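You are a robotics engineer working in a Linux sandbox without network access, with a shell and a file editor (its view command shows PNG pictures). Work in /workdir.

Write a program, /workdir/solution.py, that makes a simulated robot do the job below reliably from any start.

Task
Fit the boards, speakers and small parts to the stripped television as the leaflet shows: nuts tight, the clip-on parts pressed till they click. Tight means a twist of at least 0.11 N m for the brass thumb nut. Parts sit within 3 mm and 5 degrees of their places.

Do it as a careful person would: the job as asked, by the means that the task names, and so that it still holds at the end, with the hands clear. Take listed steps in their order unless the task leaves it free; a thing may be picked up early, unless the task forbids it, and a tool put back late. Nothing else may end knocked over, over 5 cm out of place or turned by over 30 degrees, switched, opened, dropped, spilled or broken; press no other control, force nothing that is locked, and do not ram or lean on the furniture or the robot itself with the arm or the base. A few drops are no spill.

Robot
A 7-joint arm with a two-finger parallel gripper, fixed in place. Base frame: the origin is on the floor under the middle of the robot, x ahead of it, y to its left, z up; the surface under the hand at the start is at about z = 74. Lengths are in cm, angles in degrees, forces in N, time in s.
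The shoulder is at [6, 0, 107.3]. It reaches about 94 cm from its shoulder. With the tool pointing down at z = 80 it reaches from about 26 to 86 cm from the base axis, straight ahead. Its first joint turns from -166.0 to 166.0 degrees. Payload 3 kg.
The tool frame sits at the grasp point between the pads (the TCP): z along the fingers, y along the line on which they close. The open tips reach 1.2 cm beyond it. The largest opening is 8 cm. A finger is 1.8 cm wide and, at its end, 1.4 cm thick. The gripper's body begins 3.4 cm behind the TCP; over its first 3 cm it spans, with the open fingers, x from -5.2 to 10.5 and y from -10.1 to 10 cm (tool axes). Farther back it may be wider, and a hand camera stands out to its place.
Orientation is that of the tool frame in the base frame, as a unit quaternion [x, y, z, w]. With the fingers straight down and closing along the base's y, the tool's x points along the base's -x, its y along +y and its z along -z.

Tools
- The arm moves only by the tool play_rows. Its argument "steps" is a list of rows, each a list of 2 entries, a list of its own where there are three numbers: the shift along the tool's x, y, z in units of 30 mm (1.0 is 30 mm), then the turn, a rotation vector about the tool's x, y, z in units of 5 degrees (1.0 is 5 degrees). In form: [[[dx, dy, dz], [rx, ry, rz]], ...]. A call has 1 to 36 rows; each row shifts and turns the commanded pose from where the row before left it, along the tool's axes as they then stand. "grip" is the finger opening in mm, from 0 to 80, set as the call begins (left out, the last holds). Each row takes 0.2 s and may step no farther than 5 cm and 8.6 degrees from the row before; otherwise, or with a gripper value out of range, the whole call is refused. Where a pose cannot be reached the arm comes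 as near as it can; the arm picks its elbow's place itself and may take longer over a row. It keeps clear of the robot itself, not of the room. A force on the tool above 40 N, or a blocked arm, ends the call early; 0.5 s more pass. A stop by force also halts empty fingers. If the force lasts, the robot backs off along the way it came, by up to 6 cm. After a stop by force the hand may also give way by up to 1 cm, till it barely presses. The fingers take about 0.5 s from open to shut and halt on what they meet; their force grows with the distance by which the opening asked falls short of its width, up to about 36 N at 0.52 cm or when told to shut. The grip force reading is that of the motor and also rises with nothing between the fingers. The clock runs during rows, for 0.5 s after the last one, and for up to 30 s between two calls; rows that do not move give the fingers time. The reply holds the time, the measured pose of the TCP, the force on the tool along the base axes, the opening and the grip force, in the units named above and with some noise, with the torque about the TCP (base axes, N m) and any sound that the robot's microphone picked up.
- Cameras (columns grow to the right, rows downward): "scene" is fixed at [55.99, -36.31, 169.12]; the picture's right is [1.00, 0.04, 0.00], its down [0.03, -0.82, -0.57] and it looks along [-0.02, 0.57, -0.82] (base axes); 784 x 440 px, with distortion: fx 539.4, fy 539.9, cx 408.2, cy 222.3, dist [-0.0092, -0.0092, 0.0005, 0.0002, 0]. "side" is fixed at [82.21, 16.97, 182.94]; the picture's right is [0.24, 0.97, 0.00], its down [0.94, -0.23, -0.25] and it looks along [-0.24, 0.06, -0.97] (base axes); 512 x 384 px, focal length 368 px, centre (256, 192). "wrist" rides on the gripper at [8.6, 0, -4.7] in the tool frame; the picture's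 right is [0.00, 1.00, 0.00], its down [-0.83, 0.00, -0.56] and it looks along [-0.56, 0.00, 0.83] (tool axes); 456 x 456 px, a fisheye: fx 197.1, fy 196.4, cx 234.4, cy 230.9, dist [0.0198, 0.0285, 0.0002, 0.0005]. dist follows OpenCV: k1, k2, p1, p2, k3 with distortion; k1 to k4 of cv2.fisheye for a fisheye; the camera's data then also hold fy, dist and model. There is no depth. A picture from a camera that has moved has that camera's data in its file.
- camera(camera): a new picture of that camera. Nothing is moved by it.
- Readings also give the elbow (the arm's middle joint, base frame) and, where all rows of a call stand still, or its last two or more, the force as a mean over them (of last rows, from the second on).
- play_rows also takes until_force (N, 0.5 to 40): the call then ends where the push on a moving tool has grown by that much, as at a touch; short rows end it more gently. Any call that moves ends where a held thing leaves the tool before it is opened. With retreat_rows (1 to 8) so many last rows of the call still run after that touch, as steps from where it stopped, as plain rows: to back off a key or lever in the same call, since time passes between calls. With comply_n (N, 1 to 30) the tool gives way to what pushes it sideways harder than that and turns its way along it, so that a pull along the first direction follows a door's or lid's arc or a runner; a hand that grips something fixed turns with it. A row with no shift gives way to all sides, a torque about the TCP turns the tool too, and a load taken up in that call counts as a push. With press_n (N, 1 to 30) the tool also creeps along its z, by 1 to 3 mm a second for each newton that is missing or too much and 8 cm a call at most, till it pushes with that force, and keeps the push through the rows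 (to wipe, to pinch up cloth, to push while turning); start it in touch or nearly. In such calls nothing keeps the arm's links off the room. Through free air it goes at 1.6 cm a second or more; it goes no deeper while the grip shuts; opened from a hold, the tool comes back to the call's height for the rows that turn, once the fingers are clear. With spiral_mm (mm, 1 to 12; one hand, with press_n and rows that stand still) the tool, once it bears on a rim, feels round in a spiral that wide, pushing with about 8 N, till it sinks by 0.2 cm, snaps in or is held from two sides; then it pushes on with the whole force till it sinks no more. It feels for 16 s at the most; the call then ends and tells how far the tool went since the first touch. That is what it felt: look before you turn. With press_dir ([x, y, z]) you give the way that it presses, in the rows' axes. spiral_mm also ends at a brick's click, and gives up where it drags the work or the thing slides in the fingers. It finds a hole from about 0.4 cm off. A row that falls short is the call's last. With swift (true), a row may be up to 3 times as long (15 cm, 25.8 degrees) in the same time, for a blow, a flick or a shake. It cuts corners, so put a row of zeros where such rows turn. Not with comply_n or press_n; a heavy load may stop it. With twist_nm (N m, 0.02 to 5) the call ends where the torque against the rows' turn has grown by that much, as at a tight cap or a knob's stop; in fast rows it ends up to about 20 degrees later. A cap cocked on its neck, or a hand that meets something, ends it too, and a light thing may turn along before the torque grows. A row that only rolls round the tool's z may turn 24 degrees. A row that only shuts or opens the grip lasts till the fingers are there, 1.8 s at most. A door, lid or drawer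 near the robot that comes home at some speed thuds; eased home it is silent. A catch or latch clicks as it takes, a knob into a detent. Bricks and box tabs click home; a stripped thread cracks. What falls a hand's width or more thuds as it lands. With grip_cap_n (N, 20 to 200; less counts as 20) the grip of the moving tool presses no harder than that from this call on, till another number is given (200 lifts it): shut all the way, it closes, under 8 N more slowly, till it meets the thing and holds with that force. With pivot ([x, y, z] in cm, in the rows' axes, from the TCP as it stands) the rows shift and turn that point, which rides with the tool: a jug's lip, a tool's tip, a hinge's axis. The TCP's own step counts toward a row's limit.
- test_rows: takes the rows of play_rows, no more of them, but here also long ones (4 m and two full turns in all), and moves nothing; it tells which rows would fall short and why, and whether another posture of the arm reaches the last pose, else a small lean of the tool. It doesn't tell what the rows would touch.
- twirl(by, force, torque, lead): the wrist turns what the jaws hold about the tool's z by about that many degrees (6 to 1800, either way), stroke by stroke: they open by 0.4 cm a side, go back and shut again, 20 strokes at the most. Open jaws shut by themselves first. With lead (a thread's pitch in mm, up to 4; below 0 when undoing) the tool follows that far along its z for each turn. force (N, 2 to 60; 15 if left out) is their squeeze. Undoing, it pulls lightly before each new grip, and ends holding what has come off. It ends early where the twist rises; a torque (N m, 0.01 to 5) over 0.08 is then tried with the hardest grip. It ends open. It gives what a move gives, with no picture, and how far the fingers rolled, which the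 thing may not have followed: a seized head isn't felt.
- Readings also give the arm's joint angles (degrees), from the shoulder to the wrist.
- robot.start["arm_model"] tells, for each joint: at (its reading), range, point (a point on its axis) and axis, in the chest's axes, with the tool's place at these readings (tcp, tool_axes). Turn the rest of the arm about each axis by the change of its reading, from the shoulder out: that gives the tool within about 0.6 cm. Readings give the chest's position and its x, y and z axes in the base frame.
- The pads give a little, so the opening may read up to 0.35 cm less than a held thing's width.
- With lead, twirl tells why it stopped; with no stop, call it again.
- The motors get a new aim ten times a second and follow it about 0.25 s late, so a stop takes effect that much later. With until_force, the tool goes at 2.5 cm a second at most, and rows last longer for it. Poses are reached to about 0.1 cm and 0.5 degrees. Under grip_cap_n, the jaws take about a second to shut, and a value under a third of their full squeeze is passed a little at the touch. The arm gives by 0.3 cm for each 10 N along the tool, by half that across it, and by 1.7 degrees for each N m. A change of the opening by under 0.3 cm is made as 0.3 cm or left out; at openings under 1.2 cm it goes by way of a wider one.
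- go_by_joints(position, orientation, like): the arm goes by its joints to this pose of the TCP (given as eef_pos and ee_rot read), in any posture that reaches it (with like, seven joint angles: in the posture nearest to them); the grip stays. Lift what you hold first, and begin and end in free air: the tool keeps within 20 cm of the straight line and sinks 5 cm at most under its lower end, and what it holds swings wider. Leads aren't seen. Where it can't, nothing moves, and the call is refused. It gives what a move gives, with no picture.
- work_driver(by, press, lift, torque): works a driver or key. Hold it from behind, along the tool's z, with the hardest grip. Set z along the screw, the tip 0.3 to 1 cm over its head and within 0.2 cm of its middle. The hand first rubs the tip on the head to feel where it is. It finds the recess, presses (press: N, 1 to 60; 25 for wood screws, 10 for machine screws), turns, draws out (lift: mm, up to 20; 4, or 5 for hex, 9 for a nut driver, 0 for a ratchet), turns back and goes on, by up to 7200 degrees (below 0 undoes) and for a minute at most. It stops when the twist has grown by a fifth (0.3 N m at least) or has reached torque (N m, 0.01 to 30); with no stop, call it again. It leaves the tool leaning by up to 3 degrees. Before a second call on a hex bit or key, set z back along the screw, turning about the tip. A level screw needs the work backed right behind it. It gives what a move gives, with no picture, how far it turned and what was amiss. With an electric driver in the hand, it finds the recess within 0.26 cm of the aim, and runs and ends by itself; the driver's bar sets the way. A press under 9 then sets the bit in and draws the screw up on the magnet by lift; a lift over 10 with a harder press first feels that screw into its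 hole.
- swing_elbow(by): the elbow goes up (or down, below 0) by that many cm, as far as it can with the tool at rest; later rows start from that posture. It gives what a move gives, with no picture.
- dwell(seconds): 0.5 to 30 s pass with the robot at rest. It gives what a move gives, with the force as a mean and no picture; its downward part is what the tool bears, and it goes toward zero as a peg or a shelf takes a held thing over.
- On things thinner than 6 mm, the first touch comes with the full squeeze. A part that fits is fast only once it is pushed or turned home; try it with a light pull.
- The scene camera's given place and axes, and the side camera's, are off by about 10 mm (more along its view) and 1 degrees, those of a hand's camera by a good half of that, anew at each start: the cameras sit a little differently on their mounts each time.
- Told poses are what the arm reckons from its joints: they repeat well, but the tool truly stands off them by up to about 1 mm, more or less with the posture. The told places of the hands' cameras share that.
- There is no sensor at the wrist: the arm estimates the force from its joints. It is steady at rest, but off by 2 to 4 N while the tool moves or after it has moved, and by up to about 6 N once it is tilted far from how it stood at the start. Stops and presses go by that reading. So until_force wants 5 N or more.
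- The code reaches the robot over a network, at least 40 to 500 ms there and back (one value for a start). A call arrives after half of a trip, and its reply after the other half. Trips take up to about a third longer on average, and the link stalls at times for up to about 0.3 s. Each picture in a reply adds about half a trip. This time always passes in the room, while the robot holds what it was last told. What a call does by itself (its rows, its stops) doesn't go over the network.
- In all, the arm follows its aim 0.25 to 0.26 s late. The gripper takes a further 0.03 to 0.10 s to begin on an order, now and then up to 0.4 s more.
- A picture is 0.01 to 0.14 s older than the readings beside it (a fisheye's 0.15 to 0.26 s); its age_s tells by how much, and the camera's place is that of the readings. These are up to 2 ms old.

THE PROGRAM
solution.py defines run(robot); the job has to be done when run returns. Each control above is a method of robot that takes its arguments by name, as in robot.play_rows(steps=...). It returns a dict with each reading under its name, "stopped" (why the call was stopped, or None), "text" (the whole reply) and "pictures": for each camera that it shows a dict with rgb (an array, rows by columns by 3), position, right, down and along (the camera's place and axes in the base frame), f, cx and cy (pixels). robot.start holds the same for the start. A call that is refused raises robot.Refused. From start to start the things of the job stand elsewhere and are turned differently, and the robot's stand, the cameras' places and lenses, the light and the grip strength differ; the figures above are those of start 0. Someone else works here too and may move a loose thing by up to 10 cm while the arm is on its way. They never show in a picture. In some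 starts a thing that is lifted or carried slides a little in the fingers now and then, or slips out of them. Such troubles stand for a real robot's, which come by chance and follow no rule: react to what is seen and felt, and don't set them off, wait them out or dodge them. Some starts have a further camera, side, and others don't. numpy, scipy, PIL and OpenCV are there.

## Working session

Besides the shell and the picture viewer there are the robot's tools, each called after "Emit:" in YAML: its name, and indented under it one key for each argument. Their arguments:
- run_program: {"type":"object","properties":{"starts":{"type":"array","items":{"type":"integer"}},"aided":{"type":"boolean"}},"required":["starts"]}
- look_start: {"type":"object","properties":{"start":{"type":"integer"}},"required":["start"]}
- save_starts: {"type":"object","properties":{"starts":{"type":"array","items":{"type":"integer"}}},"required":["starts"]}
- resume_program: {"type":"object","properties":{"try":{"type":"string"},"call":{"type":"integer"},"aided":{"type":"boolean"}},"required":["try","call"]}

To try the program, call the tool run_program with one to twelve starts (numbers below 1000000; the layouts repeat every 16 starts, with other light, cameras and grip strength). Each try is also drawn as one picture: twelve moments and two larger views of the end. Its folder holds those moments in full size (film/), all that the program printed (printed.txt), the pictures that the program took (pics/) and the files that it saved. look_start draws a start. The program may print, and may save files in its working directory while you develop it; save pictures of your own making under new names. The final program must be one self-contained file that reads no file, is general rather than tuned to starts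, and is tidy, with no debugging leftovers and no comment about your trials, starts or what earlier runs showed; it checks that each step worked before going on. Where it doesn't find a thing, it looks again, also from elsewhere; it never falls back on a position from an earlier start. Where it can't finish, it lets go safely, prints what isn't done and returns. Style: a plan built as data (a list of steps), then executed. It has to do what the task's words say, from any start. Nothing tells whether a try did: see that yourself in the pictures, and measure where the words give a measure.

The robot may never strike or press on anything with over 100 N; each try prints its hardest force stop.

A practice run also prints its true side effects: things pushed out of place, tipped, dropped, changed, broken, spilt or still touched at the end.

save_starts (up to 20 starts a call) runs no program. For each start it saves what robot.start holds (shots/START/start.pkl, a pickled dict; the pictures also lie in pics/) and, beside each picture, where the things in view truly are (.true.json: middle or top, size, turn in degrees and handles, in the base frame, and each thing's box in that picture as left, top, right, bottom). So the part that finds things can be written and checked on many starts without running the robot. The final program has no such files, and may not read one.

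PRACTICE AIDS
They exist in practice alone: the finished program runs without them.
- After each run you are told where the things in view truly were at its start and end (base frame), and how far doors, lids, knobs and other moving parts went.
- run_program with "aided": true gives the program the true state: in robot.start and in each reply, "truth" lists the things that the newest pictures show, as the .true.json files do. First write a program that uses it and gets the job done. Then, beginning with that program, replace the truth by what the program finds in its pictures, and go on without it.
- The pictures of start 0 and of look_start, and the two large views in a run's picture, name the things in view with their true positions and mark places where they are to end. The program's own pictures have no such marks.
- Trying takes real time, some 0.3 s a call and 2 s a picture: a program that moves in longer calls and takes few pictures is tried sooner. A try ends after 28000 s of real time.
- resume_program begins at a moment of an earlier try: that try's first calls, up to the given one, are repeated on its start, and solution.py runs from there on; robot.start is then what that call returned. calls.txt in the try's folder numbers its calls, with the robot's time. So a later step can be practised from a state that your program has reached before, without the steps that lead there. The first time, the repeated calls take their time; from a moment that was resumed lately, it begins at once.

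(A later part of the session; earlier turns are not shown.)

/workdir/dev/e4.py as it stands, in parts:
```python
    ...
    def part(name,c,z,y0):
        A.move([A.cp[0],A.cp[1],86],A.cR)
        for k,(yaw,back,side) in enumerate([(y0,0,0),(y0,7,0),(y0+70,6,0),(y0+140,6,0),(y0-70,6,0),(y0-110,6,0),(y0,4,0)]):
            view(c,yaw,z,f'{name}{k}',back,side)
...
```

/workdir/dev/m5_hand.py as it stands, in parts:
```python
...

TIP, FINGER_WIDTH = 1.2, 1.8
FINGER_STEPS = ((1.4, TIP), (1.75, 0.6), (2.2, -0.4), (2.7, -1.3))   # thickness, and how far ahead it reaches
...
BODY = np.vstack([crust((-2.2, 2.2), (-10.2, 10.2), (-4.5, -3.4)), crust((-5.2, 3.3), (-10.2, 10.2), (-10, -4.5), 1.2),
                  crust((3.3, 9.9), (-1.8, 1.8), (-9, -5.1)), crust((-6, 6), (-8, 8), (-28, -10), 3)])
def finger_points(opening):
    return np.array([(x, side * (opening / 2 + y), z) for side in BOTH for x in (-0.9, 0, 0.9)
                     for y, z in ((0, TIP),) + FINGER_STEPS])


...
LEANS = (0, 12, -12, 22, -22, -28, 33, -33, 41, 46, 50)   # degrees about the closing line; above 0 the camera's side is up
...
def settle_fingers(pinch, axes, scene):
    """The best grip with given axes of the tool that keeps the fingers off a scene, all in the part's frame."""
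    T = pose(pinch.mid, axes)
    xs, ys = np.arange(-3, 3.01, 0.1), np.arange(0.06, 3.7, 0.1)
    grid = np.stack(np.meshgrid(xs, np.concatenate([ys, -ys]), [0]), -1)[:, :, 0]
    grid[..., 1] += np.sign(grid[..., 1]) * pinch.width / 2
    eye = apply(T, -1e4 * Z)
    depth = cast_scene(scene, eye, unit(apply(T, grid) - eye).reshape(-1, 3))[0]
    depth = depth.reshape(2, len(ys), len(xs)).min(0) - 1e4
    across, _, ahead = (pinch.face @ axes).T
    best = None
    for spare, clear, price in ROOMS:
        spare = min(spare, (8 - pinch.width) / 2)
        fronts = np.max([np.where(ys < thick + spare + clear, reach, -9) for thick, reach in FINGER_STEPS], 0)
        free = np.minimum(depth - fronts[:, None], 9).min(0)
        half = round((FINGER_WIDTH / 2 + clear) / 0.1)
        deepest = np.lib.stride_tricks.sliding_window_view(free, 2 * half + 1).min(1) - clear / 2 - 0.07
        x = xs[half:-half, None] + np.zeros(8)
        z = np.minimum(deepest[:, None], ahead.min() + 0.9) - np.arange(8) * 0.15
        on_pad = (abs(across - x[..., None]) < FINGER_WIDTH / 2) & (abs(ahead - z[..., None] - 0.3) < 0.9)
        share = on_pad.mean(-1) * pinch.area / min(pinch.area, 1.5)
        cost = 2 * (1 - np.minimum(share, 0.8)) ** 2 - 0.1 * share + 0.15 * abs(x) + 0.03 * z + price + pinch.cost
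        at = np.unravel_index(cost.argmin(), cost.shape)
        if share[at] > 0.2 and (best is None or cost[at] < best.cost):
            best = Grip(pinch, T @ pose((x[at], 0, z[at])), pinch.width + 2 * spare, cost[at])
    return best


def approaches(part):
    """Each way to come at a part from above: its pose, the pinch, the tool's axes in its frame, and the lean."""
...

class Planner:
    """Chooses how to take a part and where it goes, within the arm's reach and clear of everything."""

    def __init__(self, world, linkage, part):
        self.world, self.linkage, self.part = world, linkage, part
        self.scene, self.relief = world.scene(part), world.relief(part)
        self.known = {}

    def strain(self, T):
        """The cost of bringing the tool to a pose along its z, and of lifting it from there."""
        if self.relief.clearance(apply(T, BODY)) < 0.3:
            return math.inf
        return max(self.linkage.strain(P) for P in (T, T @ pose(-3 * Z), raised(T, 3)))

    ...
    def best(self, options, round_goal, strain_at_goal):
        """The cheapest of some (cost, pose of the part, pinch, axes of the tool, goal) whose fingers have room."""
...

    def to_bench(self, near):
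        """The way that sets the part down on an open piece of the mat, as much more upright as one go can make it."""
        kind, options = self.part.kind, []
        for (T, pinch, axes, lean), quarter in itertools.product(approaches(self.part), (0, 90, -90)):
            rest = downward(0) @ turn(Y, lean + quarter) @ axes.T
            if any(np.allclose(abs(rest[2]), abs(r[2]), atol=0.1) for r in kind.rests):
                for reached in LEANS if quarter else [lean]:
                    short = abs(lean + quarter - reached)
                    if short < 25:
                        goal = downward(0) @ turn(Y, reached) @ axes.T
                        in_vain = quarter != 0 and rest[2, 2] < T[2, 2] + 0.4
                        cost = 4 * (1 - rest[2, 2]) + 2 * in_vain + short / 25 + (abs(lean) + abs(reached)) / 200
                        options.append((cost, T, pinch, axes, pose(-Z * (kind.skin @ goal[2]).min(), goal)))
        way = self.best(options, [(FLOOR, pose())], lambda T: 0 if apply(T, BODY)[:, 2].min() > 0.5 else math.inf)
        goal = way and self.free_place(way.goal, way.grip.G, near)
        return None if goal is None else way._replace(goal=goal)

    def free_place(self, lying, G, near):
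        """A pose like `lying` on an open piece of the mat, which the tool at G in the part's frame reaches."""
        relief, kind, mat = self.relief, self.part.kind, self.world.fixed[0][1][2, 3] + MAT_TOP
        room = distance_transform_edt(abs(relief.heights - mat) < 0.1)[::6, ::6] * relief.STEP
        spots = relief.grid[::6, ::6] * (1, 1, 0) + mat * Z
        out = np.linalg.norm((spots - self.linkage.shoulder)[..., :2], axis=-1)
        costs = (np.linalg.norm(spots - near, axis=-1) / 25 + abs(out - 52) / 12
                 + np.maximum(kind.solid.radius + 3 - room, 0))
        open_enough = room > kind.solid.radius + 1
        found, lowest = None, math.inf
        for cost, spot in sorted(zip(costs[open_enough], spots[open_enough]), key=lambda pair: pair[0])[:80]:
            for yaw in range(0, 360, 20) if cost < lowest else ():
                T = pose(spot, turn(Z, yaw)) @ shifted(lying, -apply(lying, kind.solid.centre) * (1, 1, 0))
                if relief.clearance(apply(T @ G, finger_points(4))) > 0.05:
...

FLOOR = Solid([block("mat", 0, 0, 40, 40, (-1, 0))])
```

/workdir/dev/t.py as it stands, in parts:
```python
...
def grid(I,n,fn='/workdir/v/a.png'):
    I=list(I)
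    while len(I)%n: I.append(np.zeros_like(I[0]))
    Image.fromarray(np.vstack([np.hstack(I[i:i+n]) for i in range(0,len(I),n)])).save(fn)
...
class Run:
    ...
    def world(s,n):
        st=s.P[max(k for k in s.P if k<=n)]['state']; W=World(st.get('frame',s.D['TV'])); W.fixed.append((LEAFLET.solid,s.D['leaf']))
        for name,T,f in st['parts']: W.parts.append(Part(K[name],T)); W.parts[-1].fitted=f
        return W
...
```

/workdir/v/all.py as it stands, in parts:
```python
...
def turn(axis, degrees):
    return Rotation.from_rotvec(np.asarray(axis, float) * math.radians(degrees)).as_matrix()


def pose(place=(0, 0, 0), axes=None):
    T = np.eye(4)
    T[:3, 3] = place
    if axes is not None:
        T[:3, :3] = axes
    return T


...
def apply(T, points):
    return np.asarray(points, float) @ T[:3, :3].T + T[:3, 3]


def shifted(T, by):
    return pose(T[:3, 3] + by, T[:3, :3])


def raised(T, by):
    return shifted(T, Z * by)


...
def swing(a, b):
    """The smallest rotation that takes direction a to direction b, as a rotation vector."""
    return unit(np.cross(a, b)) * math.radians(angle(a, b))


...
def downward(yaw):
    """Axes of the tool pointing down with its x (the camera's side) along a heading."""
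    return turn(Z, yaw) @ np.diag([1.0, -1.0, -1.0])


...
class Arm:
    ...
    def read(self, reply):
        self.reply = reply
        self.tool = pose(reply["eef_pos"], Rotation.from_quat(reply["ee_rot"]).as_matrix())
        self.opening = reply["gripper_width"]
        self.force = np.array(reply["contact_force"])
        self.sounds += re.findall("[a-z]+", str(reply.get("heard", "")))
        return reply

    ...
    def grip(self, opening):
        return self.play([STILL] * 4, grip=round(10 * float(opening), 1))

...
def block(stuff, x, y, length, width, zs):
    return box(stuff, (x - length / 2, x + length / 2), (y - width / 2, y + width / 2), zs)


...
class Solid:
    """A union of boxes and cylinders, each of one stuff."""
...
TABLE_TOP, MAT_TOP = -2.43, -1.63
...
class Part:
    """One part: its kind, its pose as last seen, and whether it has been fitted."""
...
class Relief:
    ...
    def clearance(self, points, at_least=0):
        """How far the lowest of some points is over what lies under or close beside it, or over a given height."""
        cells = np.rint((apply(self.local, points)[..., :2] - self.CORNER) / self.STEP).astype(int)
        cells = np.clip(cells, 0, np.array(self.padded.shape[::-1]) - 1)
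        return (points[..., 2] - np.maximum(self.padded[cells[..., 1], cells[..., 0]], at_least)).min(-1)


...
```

```bash
cd /workdir/dev; cat m3_find.py m3b_search.py m3c_parts.py c_plan.py c_find.py c_held.py
```

```text
def spot_chassis(views):
    """Rough pose of the chassis, as a grey rectangle with green mat on three sides, and a score."""
    step, reach = 1.0, 120
    grid = plane_grid(pose(Z * 76.8), -reach, reach, -reach, reach, step)
    green, grey, seen = np.zeros((3, *grid.shape[:2]), np.float32)
    for view in views:
        pixels = view.project(grid)
        usable = (np.linalg.norm(pixels - view.c, axis=-1) < 215) & (pixels[..., 1] < 295)
        r, g, b = np.moveaxis(np.log(sample(view.rgb, pixels) + 6.0), -1, 0)
        green += usable * (g - np.maximum(r, b) > 0.07)
        grey += usable * (g - np.maximum(r, b) < 0.05) * (abs(b - r) < 0.22)
        seen += usable
    contrast = (green - grey) / np.maximum(seen, 1)
    best = (-1, None)
    for yaw in range(0, 360, 3):
        u, v, _ = np.moveaxis(plane_grid(pose(axes=turn(Z, -yaw)), -32, 33, -32, 33, step), -1, 0)
        inside = (abs(u) < 20.6) & (abs(v) < 12.2) & ~((abs(u) < 14) & (abs(v) < 6))
        around = (abs(u) < 26) & (v > -18) & (v < 11) & ((abs(u) > 21.2) | (v < -12.8))
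        kernel = around / around.sum() - inside / inside.sum()
        score = cv2.filter2D(contrast, -1, kernel.astype(np.float32), borderType=cv2.BORDER_CONSTANT)
        at = np.unravel_index(score.argmax(), score.shape)
        if score[at] > best[0]:
            best = (float(score[at]), pose(grid[at], turn(Z, yaw)))
    return best


def calibrate(views, frame):
    """The camera's true mount and the chassis's pose, from views of the bare chassis; its height is known."""
    spread = np.array([0.6] * 3 + [0.012] * 3 + [0.004, 1.5, 1.5] + [2, 2, 1e-3, 1e-5, 1e-5, 0.05])
    x = np.zeros(len(spread))

    def errors(x):
        for view in views:
            view.correct(x[:9])
        return np.concatenate([m.errors(frame @ twist(x[9:])) for m in marks])

    for reach in (20, 12, 8, 4, 2, 2):
        marks = [Marks(view, CHASSIS, frame @ twist(x[9:]), [], reach, spacing=3) for view in views]
        weights = np.concatenate([m.weight for m in marks])
        x = adjust(errors, weights, x, spread, reach / 3.3)[0]
        misfit = np.median(abs(errors(x))[weights > 0.5])
    return x[:9], frame @ twist(x[9:]), misfit
# ---------------------------------------------------------------- finding parts by their colours

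def sphere_points(count):
    z = 1 - (2 * np.arange(count) + 1) / count
    around = np.arange(count) * math.pi * (3 - math.sqrt(5))
    return np.stack([np.sqrt(1 - z * z) * np.cos(around), np.sqrt(1 - z * z) * np.sin(around), z], 1)


SIDES = sphere_points(260).astype(np.float32)
RIM = len(STUFFS)   # marks a point just outside a part's outline


class Aspects:
    """A solid as it shows from every side: sample points within its outline and, each fourth, just outside."""

    def __init__(self, solid, count=600, size=64):
        chance = np.random.default_rng(0)
        rim = min(0.2 + 0.04 * solid.radius, 0.4)
        steps = np.linspace(-1, 1, size) * (solid.radius + rim)
        cell, tables = steps[1] - steps[0], []
        for side in SIDES:
            right = unit(np.cross(side, (0.3, 0.5, 0.8)))
            grid = steps[:, None, None] * right + steps[None, :, None] * np.cross(side, right)
            grid = grid.reshape(-1, 3) + chance.uniform(-cell / 2, cell / 2, (size * size, 3))
            eye = side * (14 + solid.radius)
            rays = unit(grid - eye)
            depth, stuff, normal = solid.cast(eye + solid.centre, rays)
            away, nearest = distance_transform_edt((stuff < 0).reshape(size, size), return_indices=True)
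            depth, away = depth.reshape(size, size)[tuple(nearest)].ravel(), away.ravel() * cell
            inside, outside = np.flatnonzero(stuff >= 0), np.flatnonzero((stuff < 0) & (away < rim + cell / 2))
            picks = np.resize(chance.permutation(inside), count)
            picks[3::4] = np.resize(chance.permutation(outside), count // 4)
            areas = np.where(stuff[picks] < 0, 4 * 0.6, 4 / 3) * len(inside) * cell * cell
            tables.append((eye + rays[picks] * depth[picks, None], normal[picks], areas, stuff[picks]))
        self.points, self.normals, self.areas, stuff = (np.array(column, np.float32) for column in zip(*tables))
        self.stuff = np.where(stuff < 0, RIM, stuff).astype(int)
        self.main = np.bincount(self.stuff[self.stuff < RIM]).argmax()


def draw(view, scene):
    """Depth, stuff and whether the surface faces aside, for each pixel of a view of the hand and a scene."""
    pixels = np.stack(np.meshgrid(*[np.arange(0.5, len(view.rgb), 2)] * 2), -1)
    view.bundle = view.bundle or Bundle(view.eye, view.rays(pixels))
    depth, stuff, flank = view.bundle.cast([(hand_in_view(view.opening), view.tool)] + scene)
    depth = np.where(in_picture(view, pixels), depth, 0).astype(np.float32)
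    return [a.repeat(2, 0).repeat(2, 1) for a in (depth, stuff, flank)]


class Evidence:
    """How much better each stuff of a kind explains each pixel of a view than the known scene does."""

    def __init__(self, view, scene, kind):
        self.view, self.aspects = view, kind.aspects
        self.depth, stuff, flank = depth, _, _ = draw(view, scene)
        colours = log_colour(cv2.GaussianBlur(view.rgb, (0, 0), 0.6))
        plain = (stuff <= STUFFS.index("table")) & ~flank & (self.depth > 0)
        cast = np.median(colours[plain] - log_colour(COLOURS)[stuff[plain]], axis=0) if plain.sum() > 500 else 0
        shade = shades(colours - cast)
        known = np.maximum(looks_like(shade, stuff, flank), np.where(stuff >= STUFFS.index("paper"), 4.5, 1))
        window = 4.2 * kind.solid.radius * view.f[0] / np.quantile(depth[np.isfinite(depth) & (depth > 8)], 0.15)
        if window < 200:
            around = shades(log_colour(cv2.medianBlur(view.rgb, int(window) | 1)) - cast)
            known = np.maximum(known, likeness(shade, around, 0.2, 0.05))
        self.gain = np.zeros((RIM + 1, 2, *stuff.shape), np.float32)
        for own, aside in itertools.product(set(kind.solid.stuff) - {UNKNOWN}, (0, 1)):
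            self.gain[own, aside] = np.clip((looks_like(shade, own, aside) - known) / 5, -0.7, 1)
        self.gain[RIM] = -np.maximum(self.gain[self.aspects.main].max(0), 0)

    def weigh(self, axes, centres, count):
        """For each pose: the pixels that it explains, and the pixels that it covers."""
        view, aspects = self.view, self.aspects
        axes, towards, camera = (a.astype(np.float32) for a in (axes, view.eye - centres, view.T[:3, :3]))
        side = ((towards[:, None] @ axes)[:, 0] @ SIDES.T).argmax(1)
        q = aspects.points[side, :count] @ (axes.transpose(0, 2, 1) @ camera) - (towards @ camera)[:, None]
        x, y = (np.clip(a + 0.5, 0, len(self.depth) - 1).astype(int) for a in view.pixel(q))
        stuff, flank = aspects.stuff[side, :count], (aspects.normals[side, :count] @ axes[:, 2, :, None])[..., 0] < 0.5
        weight = aspects.areas[side, :count] * (np.sqrt((q * q).sum(-1)) < self.depth[y, x] + 0.8)
        weight = weight * np.where(np.append(MIRRORS, False)[stuff] & flank, 0.2, 1)
        scale = view.f[0] ** 2 / (towards * towards).sum(1) / count
        return (weight * self.gain[stuff, flank * 1, y, x]).sum(1) * scale, (weight * (stuff < RIM)).sum(1) * scale


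def climb(evidence, axes, centres, radius, play, keep, rounds=7):
    """Improve a crowd of poses by trial and error; gives the best, with what each explains and covers."""
    chance = np.random.default_rng(1)
    first_axes, first_centres = axes, centres

    def weigh(axes, centres, origin, count):
        explained, covered = np.sum([e.weigh(axes, centres, count) for e in evidence], 0)
        tilt = 1 - (axes[:, 2] * first_axes[origin, 2]).sum(1)
        lift = (centres[:, 2] - first_centres[origin, 2]) ** 2
        return explained - covered * (0.6 * tilt + 0.04 * lift), covered

    origin = np.arange(len(axes))
    for stage in range(rounds):
        count, share = min(60 + 80 * stage, 600), 0.62 ** stage
        merit, covered = weigh(axes, centres, origin, count)
        best = np.argsort(-merit)[:max(keep, int(len(merit) * 0.55))] if stage else np.arange(len(merit))
        axes, centres, origin, merit, covered = (a[best] for a in (axes, centres, origin, merit, covered))
        for _ in range(8 + stage):
            free = chance.random((len(axes), 6)) < 0.5
            move = chance.normal(size=free.shape) * free * share
            shift = move[:, :3] * (play, play, min(play, 0.35))
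            spin = Rotation.from_rotvec(move[:, 3:] * (0.2, 0.2, 0.22) * min(1, 4 / radius) ** 0.5).as_matrix()
            tried, covers = weigh(spin @ axes, centres + shift, origin, count)
            better = tried > merit
            axes = np.where(better[:, None, None], spin @ axes, axes)
            centres = centres + shift * better[:, None]
            merit, covered = np.where(better, tried, merit), np.where(better, covers, covered)
    best = np.argsort(-merit)
    return axes[best], centres[best], merit[best], covered[best]
# ---------------------------------------------------------------- the parts

UPRIGHT, FLIPPED, ON_END = np.eye(3), turn(X, 180), turn(Y, 90)
ON_FRONT, ON_BACK = turn(X, 90), turn(X, -90)


class Pinch:
    """A box within a part whose two faces across one axis the pads can take; a higher cost makes it a later choice."""

    def __init__(self, axis, xs, ys, zs, cost=0):
        ends = np.array([xs, ys, zs], float)
        self.axis, self.mid, self.cost = np.array(axis), ends.mean(1), cost
        size = ends[:, 1] - ends[:, 0]
        self.width = size @ self.axis
        first, second = np.diag(size)[self.axis == 0]
        ticks = np.linspace(-0.47, 0.47, 16)
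        self.face = (ticks[:, None, None] * first + ticks[None, :, None] * second).reshape(-1, 3)
        self.area = size.prod() / self.width


def pinches(axes, xs, ys, zs, cost=0):
    return [Pinch(axis, xs, ys, zs, cost + 0.1 * k) for k, axis in enumerate(axes)]


class Kind:
    """A sort of part, in a frame under its middle that stands as the chassis's does once it is fitted.

    `rests` are the ways it can lie; it looks the same after each 1/`folds` of a turn (0: any turn).
    """

    def __init__(self, name, pieces, rests, folds, pinches=()):
        self.name, self.solid, self.rests, self.folds, self.pinches = name, Solid(pieces), rests, folds, pinches

    def aspects(self):
        return Aspects(self.solid)

    def skin(self):
        """Points all over its surface."""
        inner = self.aspects.stuff[:, :3] < RIM
        return self.aspects.points[:, :3][inner] + self.solid.centre

    def twins(self, T):
        """The poses in which it looks the same as in T."""
        if not self.folds:
            level = np.cross(T[:3, 2], Z) if abs(T[2, 2]) < 0.9 else np.cross(T[:3, 2], X)
            T = pose(T[:3, 3], np.array([np.cross(unit(level), T[:3, 2]), unit(level), T[:3, 2]]).T)
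        count = self.folds or (24 if abs(T[2, 2]) > 0.9 else 1)
        poses = [T @ pose(axes=turn(Z, 360 * k / count)) for k in range(count)]
        if FLIPPED is not self.rests[-1] and not self.folds:
            poses += [P @ pose(2 * self.solid.centre, FLIPPED) for P in poses]
            poses = [P for P in poses if P[2, 2] > -0.5]
        return poses

    def apart(self, A, B):
        """Distance between the middles and angle (degrees) of two poses, as far as they differ for this kind."""
        distance = np.linalg.norm(apply(A, self.solid.centre) - apply(B, self.solid.centre))
        return distance, min(gap(T, B)[1] if self.folds else angle(T[:3, 2], B[:3, 2]) for T in self.twins(A))


def dot(stuff, x, y, diameter, z):
    return post(stuff, x, y, diameter, (z - 0.02, z + 0.004))


def holes(places, z, diameter=0.37):
    return [dot("hole", x, y, diameter, z) for x, y in places]


SPACER = Kind(
    "nylon spacer", [post("white", 0, 0, 1.2, (0, 1.2)), post("hole", 0, 0, 0.42, (-0.004, 1.204))],
    [UPRIGHT, ON_FRONT], 0, pinches([Y], (-0.2, 0.2), (-0.6, 0.6), (0, 1.2)))
NUT = Kind(
    "thumb nut",
    [post("brass", 0, 0, 1.62, (0.4, 1.4)), post("brass", 0, 0, 1.1, (0, 0.4)), post("hole", 0, 0, 0.42, (-0.004, 1.404))],
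    [UPRIGHT, ON_FRONT, FLIPPED], 0, pinches([Y], (-0.2, 0.2), (-0.81, 0.81), (0.4, 1.4)))
MAIN_BOARD = Kind(
    "main board",
    [block("green", 0, 0, 14, 10, (0, 0.16)), block("charcoal", -0.8, 0.8, 1.9, 1.9, (0.16, 0.27)),
     block("metal", 3.8, 0, 2.2, 2.6, (0.16, 1.1)), post("unknown", 3.8, 0, 0.88, (1.1, 1.86)),
     block("charcoal", 0, -3, 4.56, 1.26, (0.16, 1.1))]
    + [post("unknown", x, -3, 0.8, (1.1, 1.86)) for x in (-1.5, 0, 1.5)]
    + [block("metal", 6.4, 2 * s, 1.2, 1.5, (0.16, 0.68)) for s in BOTH]
    + [post("white", -0.8 + 1.7 * s, 0.8, 0.26, (0.16, 0.87)) for s in BOTH] + holes(corners(0, 0, 6, 4), 0.16),
    [UPRIGHT], 1,
    pinches([Y], (-2.28, 2.28), (-3.63, -2.37), (0.16, 1.1)) + pinches([X], (2.7, 4.9), (-1.3, 1.3), (0.16, 1.1), 0.2)
    + pinches([Y], (2.7, 4.9), (-1.3, 1.3), (0.16, 1.1), 0.7) + pinches([X], (-2.28, 2.28), (-3.63, -2.37), (0.16, 1.1), 1))
SUPPLY_BOARD = Kind(
    "supply board",
    [block("tan", 0, 0, 11.2, 8.8, (0, 0.16)), block("charcoal", 0, 0, 3.16, 1.38, (0.16, 2.5)),
     block("yellow", 0, 0, 2.04, 2.66, (0.63, 2.35)), post("charcoal", -3.3, 0.8, 1.7, (0.16, 2.38)),
     dot("metal", -3.3, 0.8, 1.35, 2.38), block("yellow", -2.8, -2.2, 1.74, 0.76, (0.16, 1.4)),
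     block("unknown", 0, 3.4, 4.2, 0.7, (0.16, 1.5))]
    + [post("unknown", x, y, 0.72, (0.16, 1.36)) for x, y in ((3.4, 1.4), (3.4, -0.2), (2.2, -2.8))]
    + holes(corners(0, 0, 4.8, 3.6), 0.16),
    [UPRIGHT], 1,
    pinches([Y], (-1.02, 1.02), (-1.33, 1.33), (0.63, 2.35)) + pinches([Y], (-3.5, -3.1), (-0.05, 1.65), (0.3, 2.38), 1.5))
TIMING_BOARD = Kind(
    "timing board",
    [block("blue", 0, 0, 5.6, 3.4, (0, 0.16)), block("white", 0, 0.6, 3, 0.9, (0.16, 1.06)),
     block("grey", 0, 0.6, 2.58, 0.24, (1.04, 1.064)), block("charcoal", 0, -0.8, 1, 0.8, (0.16, 0.23))]
    + holes([(-2.2, 0), (2.2, 0)], 0.16, 0.32),
    [UPRIGHT], 1, pinches([Y, X], (-1.5, 1.5), (0.15, 1.05), (0.16, 1.06)))
SHIELD = Kind(
    "tin shield",
    [block("metal", 0, 0, 7, 4.8, (0, 1.98))]
    + holes(itertools.product(np.linspace(-2.4, 2.4, 7), np.linspace(-1.2, 1.2, 4)), 1.98, 0.25),
    [UPRIGHT], 2, pinches([Y, X], (-3.5, 3.5), (-2.4, 2.4), (0, 1.98)))
HEAT_SINK = Kind(
    "heat sink", [block("black", 0, 0, 4.2, 2.6, (0, 0.2)), block("black", 0, 0, 2.4, 2.6, (0.2, 1.6))],
    [UPRIGHT, ON_FRONT, FLIPPED], 2, pinches([Y, X], (-1.2, 1.2), (-1.3, 1.3), (0.2, 1.6)))
SPEAKER = Kind(
    "speaker",
    [box("charcoal", (-4.68, 4.68), (-1.2, -1), (0, 2.38)), box("charcoal", (-2.98, 2.98), (-1, 0.98), (0, 2.38)),
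     boss("metal", 0, 1.2, 2, (0.98, 1.38))]
    + [piece for x in (-3.85, 3.85) for piece in (post("charcoal", x, 0, 1.68, (0, 1.5)), post("grey", x, 0, 1.1, (1.5, 1.59)))]
    + holes([(-3.85, 0), (3.85, 0)], 1.59, 0.4),
    [UPRIGHT, ON_FRONT, ON_BACK, FLIPPED], 1,
    pinches([Y], (-0.8, 0.8), (-1.2, 1.38), (0.4, 2)) + pinches([Z, X], (-2.98, 2.98), (-1, 0.98), (0, 2.38), 0.2))
INLET = Kind(
    "mains inlet", [block("white", 0, 0, 2.76, 1.74, (0.02, 2.18))] + holes([(-0.43, 0), (0.43, 0)], 2.18, 0.95),
    [UPRIGHT, ON_FRONT, ON_END, FLIPPED], 2, pinches([Y, X, Z], (-1.38, 1.38), (-0.87, 0.87), (0, 2.18)))
SADDLE = Kind(
    "cable saddle",
    [block("yellow", 0, 0, 2.18, 1.16, (0, 0.7)), block("yellow", 0, 0, 2.18, 0.8, (1.7, 1.9))]
    + [block("yellow", 0.99 * s, 0, 0.2, 0.8, (0.7, 1.7)) for s in BOTH],
    [UPRIGHT, ON_FRONT, ON_END, FLIPPED], 2,
    pinches([X, Z], (-1.09, 1.09), (-0.4, 0.4), (0, 1.9)) + pinches([Y], (-1.09, 1.09), (-0.58, 0.58), (0, 0.7), 0.5))
KEY_BLOCK = Kind(
    "key block",
    [block("red", 0, 0, 4.14, 1.52, (0, 1.8))] + [post("white", 0.7 * k, 0, 0.45, (1.8, 1.93)) for k in range(-2, 3)],
    [UPRIGHT, ON_FRONT, ON_END, FLIPPED], 2, pinches([Y, X], (-2.07, 2.07), (-0.76, 0.76), (0, 1.8)))
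SOCKET_PLATE = Kind(
    "socket plate", [block("charcoal", 0, 0, 0.4, 11, (0, 3.4))],
    [UPRIGHT], 2, pinches([X], (-0.2, 0.2), (-5.5, 5.5), (0, 3.4)))
LEAFLET = Kind("leaflet", [block("paper", 0, 0, 41.8, 30.6, (-0.2, 0))], [turn(X, 60.3)], 1)
exec(open('/workdir/dev/t.py').read())
from multiprocessing import Pool
for k in ALLK: k.aspects
ORDER=[(SPACER,(x,y,0)) for x,y in STUDS]+[(MAIN_BOARD,(10,1.4,1.2))]+[(NUT,(x,y,1.36)) for x,y in STUDS]+[(SOCKET_PLATE,(18.6,1.4,0)),(HEAT_SINK,(9.2,2.2,1.47)),(INLET,(-17,-5.5,0)),(SUPPLY_BOARD,(-12.8,2.2,.92)),(TIMING_BOARD,(-2,5.2,.4)),(SHIELD,(-2,5.2,0)),(SPEAKER,(-12,-10.4,0)),(SPEAKER,(12,-10.4,0)),(SADDLE,(-7,-5.8,0)),(SADDLE,(-.5,-4,0)),(KEY_BLOCK,(0,-10.6,0))]
def desc(T,g):
    A=T@g.G
    return f"ax{'XYZ'[g.pinch.axis.argmax()]} w{g.pinch.width:.1f} o{g.opening:.1f} G{g.G[:3,3].round(1)} sl{angle(g.G[:3,2],-Z):.0f} tilt{angle(A[:3,2],-Z):.0f} c{g.cost:.2f}"
def one(path):
    W,V=inspected(path); s=int(path.split('start')[1]); L=Linkage(pickle.load(open(f'/workdir/shots/{s%16}/start.pkl','rb')))
    ok=dict(pickle.load(open(path+'/ident.pkl','rb'))); out=[path]
    for i,p in enumerate(W.parts): p.T=ok.get(i)
    for kind,at in ORDER:
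        c=[p for p in W.parts if p.kind is kind and p.T is not None and not p.fitted]
        if not c: out.append(kind.name+' none'); continue
        p=c[0]; seat=W.frame@pose(at); t=time.time(); line=f"{kind.name[:12]:12s} r{np.linalg.norm((p.centre-L.shoulder)[:2]):.0f} t{angle(p.T[:3,2],Z):.0f}"
        for k in range(4):
            P=Planner(W,L,p); f=P.to_seat(seat,STEEP)
            if f: line+=f" | seat {desc(*f[:2])} ={f.cost:.2f}"; break
            f=P.to_bench(seat[:3,3])
            if not f: line+=' | NO'; break
            T,g,G,cost=f
            line+=f" | bench {desc(T,g)} ={cost:.2f}"
            if G is None: line+=' NOPLACE'; break
            line+=f" ->t{angle(G[:3,2],Z):.0f}"
            up=G[:3,np.argmax(abs(G[2,:3]))]; up=up*np.sign(up[2]); G=pose(G[:3,3],Rotation.from_rotvec(swing(up,Z)).as_matrix()@G[:3,:3])
            p.T=raised(G,W.frame[2,3]+MAT_TOP-apply(G,kind.skin)[:,2].min())
        p.T=seat; p.fitted=True
        if k or not f or f.cost>1 or time.time()-t>3: out.append(line+f" {time.time()-t:.1f}s")
    return '\n'.join(out)
STEEP=25
if __name__=='__main__':
    with Pool(2) as p:
        for r in p.map(one,sorted(sum([glob.glob('runs/013_start'+a) for a in sys.argv[1:]],[])),1): print(r)
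exec(open('/workdir/dev/t.py').read())
import os
from multiprocessing import Pool
for k in ALLK: k.aspects
def one(s):
    TV,V=calibrated(s); W=World(TV); tr=truths(V); t0=time.time(); lines=[]; W.find_leaflet(V[0:6]); L=inverse(TV)@W.fixed[2][1]; pass
    for kind in ALLK:
        n=COUNT.get(kind,1); F=W.search(kind,V[0:6],n); mine=[t for t in tr if kind_of(t['name']) is kind]; txt=''
        for f in F[:n]:
            W.parts.append(Part(kind,f.T)); txt+=f' {f.share*100:.0f}'
            if mine:
                t=min(mine,key=lambda t:np.linalg.norm(f.centre-t['centre'])); e=f.centre-t['centre']; tilt=angle(f.T[:3,2],Z)
                dt=abs(tilt-t['tilt']); dt=min(dt,abs(180-tilt-t['tilt'])) if kind is SPACER else dt
                dy=(heading(f.T[:3,0])-t['yaw']+90*(kind is SOCKET_PLATE)); per=360/kind.folds if kind.folds else 1e-9; dy=(dy+per/2)%per-per/2
                if (np.linalg.norm(e)>.55 and (len(mine)==n or np.linalg.norm(e)<3)) or (np.linalg.norm(e)<3 and (dt>14 or abs(dy)>12)): txt+=f'[e{np.linalg.norm(e):.1f} t{tilt:.0f}/{t["tilt"]} y{dy:.0f}]' if np.linalg.norm(e)<3 else '[@%.0f,%.0f]'%tuple(apply(inverse(TV),f.centre)[:2])
        lines.append(f'{kind.name.split()[-1 if kind in(INLET,SPACER,NUT,SADDLE,SOCKET_PLATE,HEAT_SINK,SHIELD) else 0][:4]}{txt}'+(f'|{F[n].share*100:.0f}' if len(F)>n and F[n].share>F[n-1].share-.2 else ''))
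    print(s,f'{time.time()-t0:.0f}s','; '.join(lines),flush=True)
    return [(p.kind.name,p.T) for p in W.parts]
if __name__=='__main__':
    ss=[int(a) for a in sys.argv[1:]] or range(16)
    with Pool(2) as p: R=p.map(one,ss,1)
    if len(ss)==16: pickle.dump(R,open('v/found16.pkl','wb'))
exec(open('/workdir/dev/t.py').read())
def held_pose(view,solid,in_hand,scene):
    spread=np.array([.03,.03,.06,.4,1.2,.4]); best=None
    for dx,dz,ry in [(0,0,0)]+[(0,s*d,0) for s in BOTH for d in (.2,.4,.6)]+[(0,d,s*a) for s in BOTH for a in (4,9,15) for d in (-.2,0,.2)]+[(s*.25,0,0) for s in BOTH]:
        f=fit([view],solid,view.tool@pose((dx,0,dz),turn(Y,ry))@in_hand,scene,spread,(3,2),about=view.tool)
        f.odds=f.share*(1-.25*abs(dz)-.012*abs(ry)-.6*abs(dx)-.08*any((dx,dz,ry)))
        if best is None: first=best=f
        if f.odds>best.odds: best=f
    return first,best
if __name__=='__main__':
  for name in sys.argv[1:]:
    R=Run(name); pads=find_pads([v for v in first_views(name)[0][1:12] if v.opening>7.9]); print('#',name,pads.round(2))
    for n,p in R.P.items():
        st=p['state']
        if not st or st['held'] is None or (R.P.get(n-2) or R.P.get(n-1) or {'state':{'held':None}})['state']['held'] is not None: continue
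        v=R.view(n); W=R.world(n); part=W.parts[st['held']]; k=part.kind
        if v.opening<.2 or v.opening>k.solid.radius*2+.3: continue
        v.tool=v.tool@pose(pads); ih=pose(-pads*(1,0,1))@st['in_hand']; t=truth_of([v],k,v.tool[:3,3]); 
        if t and np.linalg.norm(t['centre']-apply(v.tool@ih,k.solid.centre))>1: t=None
        t0=time.time(); a,b=held_pose(v,k.solid,ih,W.scene(part)); d=lambda f:np.r_[(inverse(v.tool)@f.T@inverse(ih))[:3,3].round(2),Rotation.from_matrix((inverse(v.tool)@f.T@inverse(ih))[:3,:3]).as_rotvec(degrees=True)[1].round(1)]
        e=lambda f:(apply(f.T,k.solid.centre)-t['centre']).round(1) if t else ''
        if a is not b or a.share<.3 or abs(d(a)[:3]).max()>.08: print(n,k.name[:10],f'{a.share:.2f}',d(a),e(a),*([f'| {b.share:.2f}',d(b),e(b),t and t['tilt'],round(angle(b.T[:3,2],Z))] if a is not b else []),flush=True)
```

View /workdir/start0/pics/000_scene.png

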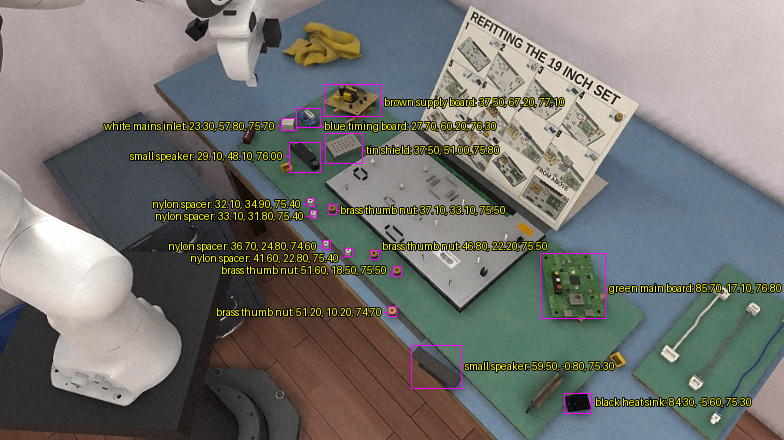

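```bash
cd /workdir/dev; grep -n "^def \|^class \|^[A-Z]*=" t.py | cut -c1-200; sed -n '/^class Run/,$p' t.py | cut -c1-260; cat lg.py rp.py; ls ../runs | tr '\n' ' '; ls ../v | head -80 | tr '\n' ' '
```

```text
6:def gam(I,g=.6): return (255*(np.clip(I,0,255)/255.)**g).astype(np.uint8)
7:def grid(I,n,fn='/workdir/v/a.png'):
11:def load(path,mount=None):
16:def survey(s): return load(f'/workdir/runs/00{7 if s<8 else 8}_start{s}/log.pkl')
17:def truths(V):
19:def ortho(v,T,x0,x1,y0,y1,step):
21:def load_old(path,mount=np.zeros(9)):
26:def rule(img,x0,y1,step,every=1):
34:def crop(v,P,half,n=300):
41:def overlay(v,solid,T,P=None,half=None,n=300,others=(),col=(255,0,255)):
47:def fit_dims(solid,items,reach=2.0,tol=.5,sig=.15):
68:def dump(solid):
72:def calib_dev(V,solid,T,mount,reaches=(10,6,3,2),intr=1):
82:def joint_fit(make,P,sets,reach,tol,sig=.15,msig=None,psig=None,spacing=2.5,verbose=False):
120:def close0():
122:def seeing(V,P,n=4,rmax=205):
124:def calibrated(s):
128:KN={'nylon spacer':SPACER,'brass thumb nut':NUT,'green main board':MAIN_BOARD,'blue timing board':TIMING_BOARD,'black heat sink':HEAT_SINK,'brown supply board':SUPPLY_BOARD,'tin shield':SHIELD,'sm
129:def kind_of(name): return KN.get(name) or (SADDLE if 'saddle' in name else KEY_BLOCK if 'key' in name else SOCKET_PLATE if 'plate' in name else None)
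130:def colour_stats(items,fn=None):
148:ALLK=[MAIN_BOARD,SUPPLY_BOARD,TIMING_BOARD,SHIELD,SPEAKER,SOCKET_PLATE,HEAT_SINK,KEY_BLOCK,INLET,SADDLE,NUT,SPACER]
149:COUNT={SPEAKER:2,SADDLE:2,NUT:4,SPACER:4}
150:K={k.name:k for k in ALLK}
151:def inspected(path):
155:def truth_of(V,kind,P):
158:def log(*a): pass
159:def err(*a): return ''
160:class Run:
173:def first_views(name,count=11):
class Run:
    "a recorded try: R.view(n) is the picture of call n, R.world(n) the program's world then"
    def __init__(s,name):
        s.path='/workdir/runs/'+name; s.D=pickle.load(open(s.path+'/log.pkl','rb')); s.P={p['n']:p for p in s.D['pics']}
        s.files=dict(zip(s.P,sorted(glob.glob(s.path+'/pics/*_wrist.png'),key=lambda f:int(f.split('/')[-1].split('_')[0]))[1:]))
    def view(s,n):
        n=max(k for k in s.P if k<=n); p=s.P[n]
        v=View(dict(p['pic'],rgb=np.array(Image.open(s.files[n]).convert('RGB'))),pose(p['pos'],Rotation.from_quat(p['rot']).as_matrix()),p['w'],s.D['mount']); v.truth=p['truth']; v.tag=p['tag']; v.state=p['state']; v.n=n; return v
    def world(s,n):
        st=s.P[max(k for k in s.P if k<=n)]['state']; W=World(st.get('frame',s.D['TV'])); W.fixed.append((LEAFLET.solid,s.D['leaf']))
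        for name,T,f in st['parts']: W.parts.append(Part(K[name],T)); W.parts[-1].fitted=f
        return W
    def text(s,n): return [r for r in s.D['replies'] if r[0]==n][0]
def first_views(name,count=11):
    "the calibration views of a try, its mount and its chassis"
    path='/workdir/runs/'+name; D=pickle.load(open(path+'/log.pkl','rb'))
    if 'n' in D['pics'][0]: R=Run(name); V=[R.view(n) for n in sorted(R.P)[:count+2]]
    else: V=load(path+'/log.pkl',D['mount'])[1][:count+2]
    return V,D['mount'],D['TV']
"lg.py run [from step [to step]] : compact dev log"
import sys,re,glob
for d in sorted(glob.glob('/workdir/runs/'+sys.argv[1])):
    s=open(d+'/dev.txt').read()
    s=re.sub(r'\n(eef_pos|ee_rot|contact_force|mean force|moment|gripper_width|finger_force|joint angles|elbow|chest \w+):.*','',s)
    s=re.sub(r'\n(fingers rolled|strokes|stopped|sound\w*)',r' \1',s)
    s=re.sub(r'"joints allow[^\]]*\],? ?','',s); s=re.sub(r"'stopped in row \d+': (\"[^\"]*\"|'[^']*'),? ?",'',s); s=re.sub(r"'mean force': \[[^\]]*\],? ?",'',s)
    s=s.replace(": the force on the tool changed by as much as was asked; the commanded pose now lies on the row's line, as far along as the tool got",'').replace('stopped in row','stop').replace('{}','').replace('the twist at the wrist rose to the torque asked for','TORQUE')
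    s=s.replace(': it sank and bears again, or is held from two sides; the commanded pose is now the measured one',' SANK').replace("'the tool went since the first touch':",'went').replace("{'spiral_mm': 3}",'sp'); s=re.sub(r"'stops so far': '[^']*',? ?",'',s).replace('{}','')
    s=re.sub(r': the (twist|torque)[^{(\n]*',' TW ',s)
    s=re.sub(r' +',' ',s).replace('[ ','[').replace(' ]',']').replace('-0. ','0 ').replace('0. ','0 ').replace(' 0.',' .').replace('-0.','-.').replace('[0.','[.')
    a=int(sys.argv[2]) if len(sys.argv)>2 else 0; b=int(sys.argv[3]) if len(sys.argv)>3 else 99; k=-1; pat=sys.argv[4] if len(sys.argv)>4 else ''
    print('#',d.split('/')[-1])
    for l in s.splitlines():
        m=re.match(r' ?\d+ \d+ == (\d+)',l)
        if m: k=int(m[1])
        if a<=k<=b and (m or re.search(pat,l)): print(l.strip()[:300])
"rp.py run from to : compact replies"
import pickle,re,sys
D=pickle.load(open(f'/workdir/runs/{sys.argv[1]}/log.pkl','rb'))
for a in sys.argv[2:]:
    lo,hi=(list(map(int,a.split('-')))*2)[:2]
    for n,name,kw,k,t in D['replies']:
        if lo<=n<=hi:
            g=lambda key:(re.search('^'+key+r'[^:]*: (.*)',t,re.M) or [0,''])[1]
            print(n,name[:5],k,{a:b for a,b in kw.items() if a!='press_dir'},g('eef_pos'),'F',g('contact_force'),'M',g('moment'),'w',g('gripper_width'),g('finger_force'),g('stopped')[:60],g('heard'),('q'+g('joint angles')) if '-q' in sys.argv[0:1] or 'limit' in t else '')
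    print()
002_start1 003_start0 004_start0 005_start0 006_start0 007_start0 007_start1 007_start2 007_start3 007_start4 007_start5 007_start6 007_start7 008_start10 008_start11 008_start12 008_start13 008_start14 008_start15 008_start8 008_start9 009_start0 010_start0 011_start0 012_start0 012_start14 012_start4 012_start8 013_start10 013_start13 013_start2 013_start20 013_start24 013_start7 014_start1 014_start3 014_start5 015_start1 016_start1 017_start1 017_start12 017_start3 017_start5 017_start9 018_start10 a.png all.py b.png cal16.pkl cal_014_start1.pkl cal_014_start3.pkl cal_014_start5.pkl cal_017_start1.pkl cal_017_start12.pkl cal_017_start3.pkl cal_017_start5.pkl cal_017_start9.pkl found16.pkl g0.png g1.png g2.png g3.png id.txt leaf16.pkl parts0.pkl poses0.pkl truth.txt tv.pkl tv2.pkl 
```

```bash
cd /workdir/dev; python - <<'EOF'
s=open('m5_hand.py').read()
a=s.index("    def to_bench(self, near):"); 
s=s[:a]+'''    def to_bench(self, near):
        """The way that sets the part down on an open piece of the mat, as much more upright as one go can make it."""
        way = self.best(tippings(self.part), [(FLOOR, pose())], lambda T: 0 if apply(T, BODY)[:, 2].min() > 0.5 else math.inf)
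        goal = way and self.free_place(way.goal, way.grip.G, near)
        return None if goal is None else way._replace(goal=goal)

    def free_place(self, lying, G, near):
        """A pose like `lying` on an open piece of the mat, where the tool can leave the part and take it again."""
        relief, kind, mat = self.relief, self.part.kind, self.world.frame[2, 3] + MAT_TOP
        lying = shifted(lying, -apply(lying, kind.solid.centre) * (1, 1, 0))
        room = distance_transform_edt(abs(relief.heights - mat) < 0.1)[::6, ::6] * relief.STEP
        spots = relief.grid[::6, ::6] * (1, 1, 0) + mat * Z
        out = np.linalg.norm((spots - self.linkage.shoulder)[..., :2], axis=-1)
        costs = (np.linalg.norm(spots - near, axis=-1) / 25 + abs(out - 52) / 12
                 + np.maximum(kind.solid.radius + 3 - room, 0))
        open_enough = room > min(kind.solid.radius + 1, 6)
        next_tools = next_picks(Part(kind, lying))
        found, lowest = None, math.inf
        for cost, spot in sorted(zip(costs[open_enough], spots[open_enough]), key=lambda pair: pair[0]):
            for yaw in range(0, 360, 20) if cost + 0.1 < lowest else ():
                there = pose(spot, turn(Z, yaw))
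                T = there @ lying
                if relief.clearance(np.vstack([apply(T @ G, finger_points(4)), apply(T, kind.skin) + 0.2 * Z])) > 0.05:
                    total = cost + self.strain(T @ G)
                    if total < lowest:
                        total += min((self.strain(there @ tool) for tool in next_tools), default=0)
                    if total < lowest:
                        found, lowest = T, total
        return found
'''
a=s.index("class Planner:")
s=s[:a]+'''FLOOR = Solid([block("mat", 0, 0, 40, 40, (-1, 0))])


def turns_left(axes):
    """About how many quarter turns it takes to stand a part with these axes upright."""
    up = axes[2]
    return 2.5 * max(-up[2], 0) + 1.3 * abs(up[0]) + abs(up[1])


def on_floor(kind, axes):
    return pose(-Z * (kind.skin @ axes[2]).min(), axes)


def tippings(part):
    """Each way to take a part and put it on a floor, with or without a quarter turn that the hand's lean all but makes."""
    kind, options = part.kind, []
    for (T, pinch, axes, lean), quarter in itertools.product(approaches(part), (0, 90, -90)):
        rest = downward(0) @ turn(Y, lean + quarter) @ axes.T
        if any(np.allclose(abs(rest[2]), abs(r[2]), atol=0.1) for r in kind.rests):
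            for reached in LEANS if quarter else [lean]:
                short = abs(lean + quarter - reached)
                if short < 25:
                    cost = 3 * turns_left(rest) + short / 25 + (abs(lean) + abs(reached)) / 200
                    options.append((cost, T, pinch, axes, on_floor(kind, downward(0) @ turn(Y, reached) @ axes.T)))
    return options


def next_picks(part):
    """Rough poses of the tool for tipping on a part that has been let go over a floor; none if it will stand upright."""
    up = part.T[:3, abs(part.T[2, :3]).argmax()]
    rest = on_floor(part.kind, Rotation.from_rotvec(swing(up * np.sign(up[2]), Z)).as_matrix() @ part.T[:3, :3])
    rest = shifted(rest, -apply(rest, part.kind.solid.centre) * (1, 1, 0))
    options = tippings(Part(part.kind, rest)) if rest[2, 2] < 0.9 else []
    lowest = min((cost + pinch.cost for cost, _, pinch, _, _ in options), default=0)
    tools = [T @ pose(pinch.mid, axes) for cost, T, pinch, axes, _ in options if cost + pinch.cost < lowest + 0.05]
    return [raised(T, max(1.5 - T[2, 3], 0)) for T in tools[::len(tools) // 6 + 1]]


'''+s[a:]
s=s.replace("(abs(across - x[..., None]) < FINGER_WIDTH / 2)","(abs(across - x[..., None]) < PAD_WIDTH / 2)").replace("TIP, FINGER_WIDTH = 1.2, 1.8","TIP, FINGER_WIDTH, PAD_WIDTH = 1.2, 1.8, 1.3")
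s=s.replace("min(pinch.area, 1.5)","min(pinch.area, 1.2)")
open('m5_hand.py','w').write(s)
EOF
sed -n 120,156p t.py | cut -c1-330; head -5 t.py | cut -c1-300
```

```text
def close0():
    P,Q=pickle.load(open('/workdir/v/tv2.pkl','rb')); return load_old('/workdir/runs/006_start0/log.pkl',Q[0][1]),Q[0][0]@pose((0,.26,0)),Q[0][1]
def seeing(V,P,n=4,rmax=205):
    return sorted([v for v in V if np.linalg.norm(v.project(P)-v.c)<rmax and v.project(P)[1]<330],key=lambda v:np.linalg.norm(v.eye-P))[:n]
def calibrated(s):
    TV,mount=pickle.load(open('/workdir/v/cal16.pkl','rb'))[s]; D,V=survey(s)
    for v in V: v.correct(mount)
    return TV,V
KN={'nylon spacer':SPACER,'brass thumb nut':NUT,'green main board':MAIN_BOARD,'blue timing board':TIMING_BOARD,'black heat sink':HEAT_SINK,'brown supply board':SUPPLY_BOARD,'tin shield':SHIELD,'small speaker':SPEAKER,'white mains inlet':INLET}
def kind_of(name): return KN.get(name) or (SADDLE if 'saddle' in name else KEY_BLOCK if 'key' in name else SOCKET_PLATE if 'plate' in name else None)
def colour_stats(items,fn=None):
    "items: (view,scene)"
    C={}
    for v,scene in items:
        e=Evidence(v,scene,SPACER); px=np.stack(np.meshgrid(np.arange(0,456,2),np.arange(0,456,2)),-1)
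        d,s,n,th=cast_scene([(hand_in_view(v.opening),v.tool)]+scene,v.eye,v.rays(px.reshape(-1,2)+0.)); s=s.reshape(228,228); th=th.reshape(228,228); up=n[:,2].reshape(228,228)>.6
        ok=(cv2.erode(s.astype(np.float32),np.ones((3,3)))==cv2.dilate(s.astype(np.float32),np.ones((3,3))))&in_picture(v,px)&(d.reshape(228,228)<32)&(th>0)
        for k in np.unique(s[ok]):
            for t in np.unique(th[ok&(s==k)]):
                nm=next((q.name for q in ALLK if q.solid is scene[t-1][0]),'static')
                for u in (0,1):
                    c=e.colours[::2,::2][ok&(s==k)&(up==u)&(th==t)]
                    if len(c): C.setdefault((STUFFS[k],nm,u),[]).append(c[np.random.permutation(len(c))[:300]])
    for k in sorted(C):
        c=np.concatenate(C[k])
        if len(c)<40: continue
        m=np.median(c,0); o=c-m; b=o.mean(1); h=np.sqrt(((o-b[:,None])**2).sum(1))
        print(f'{k[0]:9s}{k[1]:14s}{"up" if k[2] else "side":5s}',len(c),(np.exp(m)-10).round(0),'b 5/95 %.2f %.2f  h50 %.3f h90 %.3f'%(*np.percentile(b,[5,95]),*np.percentile(h,[50,90])))
ALLK=[MAIN_BOARD,SUPPLY_BOARD,TIMING_BOARD,SHIELD,SPEAKER,SOCKET_PLATE,HEAT_SINK,KEY_BLOCK,INLET,SADDLE,NUT,SPACER]
COUNT={SPEAKER:2,SADDLE:2,NUT:4,SPACER:4}
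K={k.name:k for k in ALLK}
def inspected(path):
    D=pickle.load(open(path+'/log.pkl','rb')); D,V=load(path+'/log.pkl',D['mount']); W=World(D['TV']); W.fixed.append((LEAFLET.solid,D['leaf']))
    W.parts=[Part(K[n],T) for n,T in D['parts']]
    return W,V
def truth_of(V,kind,P):
    tr=[t for v in V[::-1] for t in v.truth or [] if kind_of(t['name']) is kind]
import sys,glob,pickle,time
src=''.join(open(f).read() for f in sorted(glob.glob('/workdir/dev/m[0-9]*_*.py')))
exec(compile(src,'/workdir/v/all.py','exec')); open('/workdir/v/all.py','w').write(src)
from PIL import Image
np.set_printoptions(precision=3,suppress=True,linewidth=170)
```

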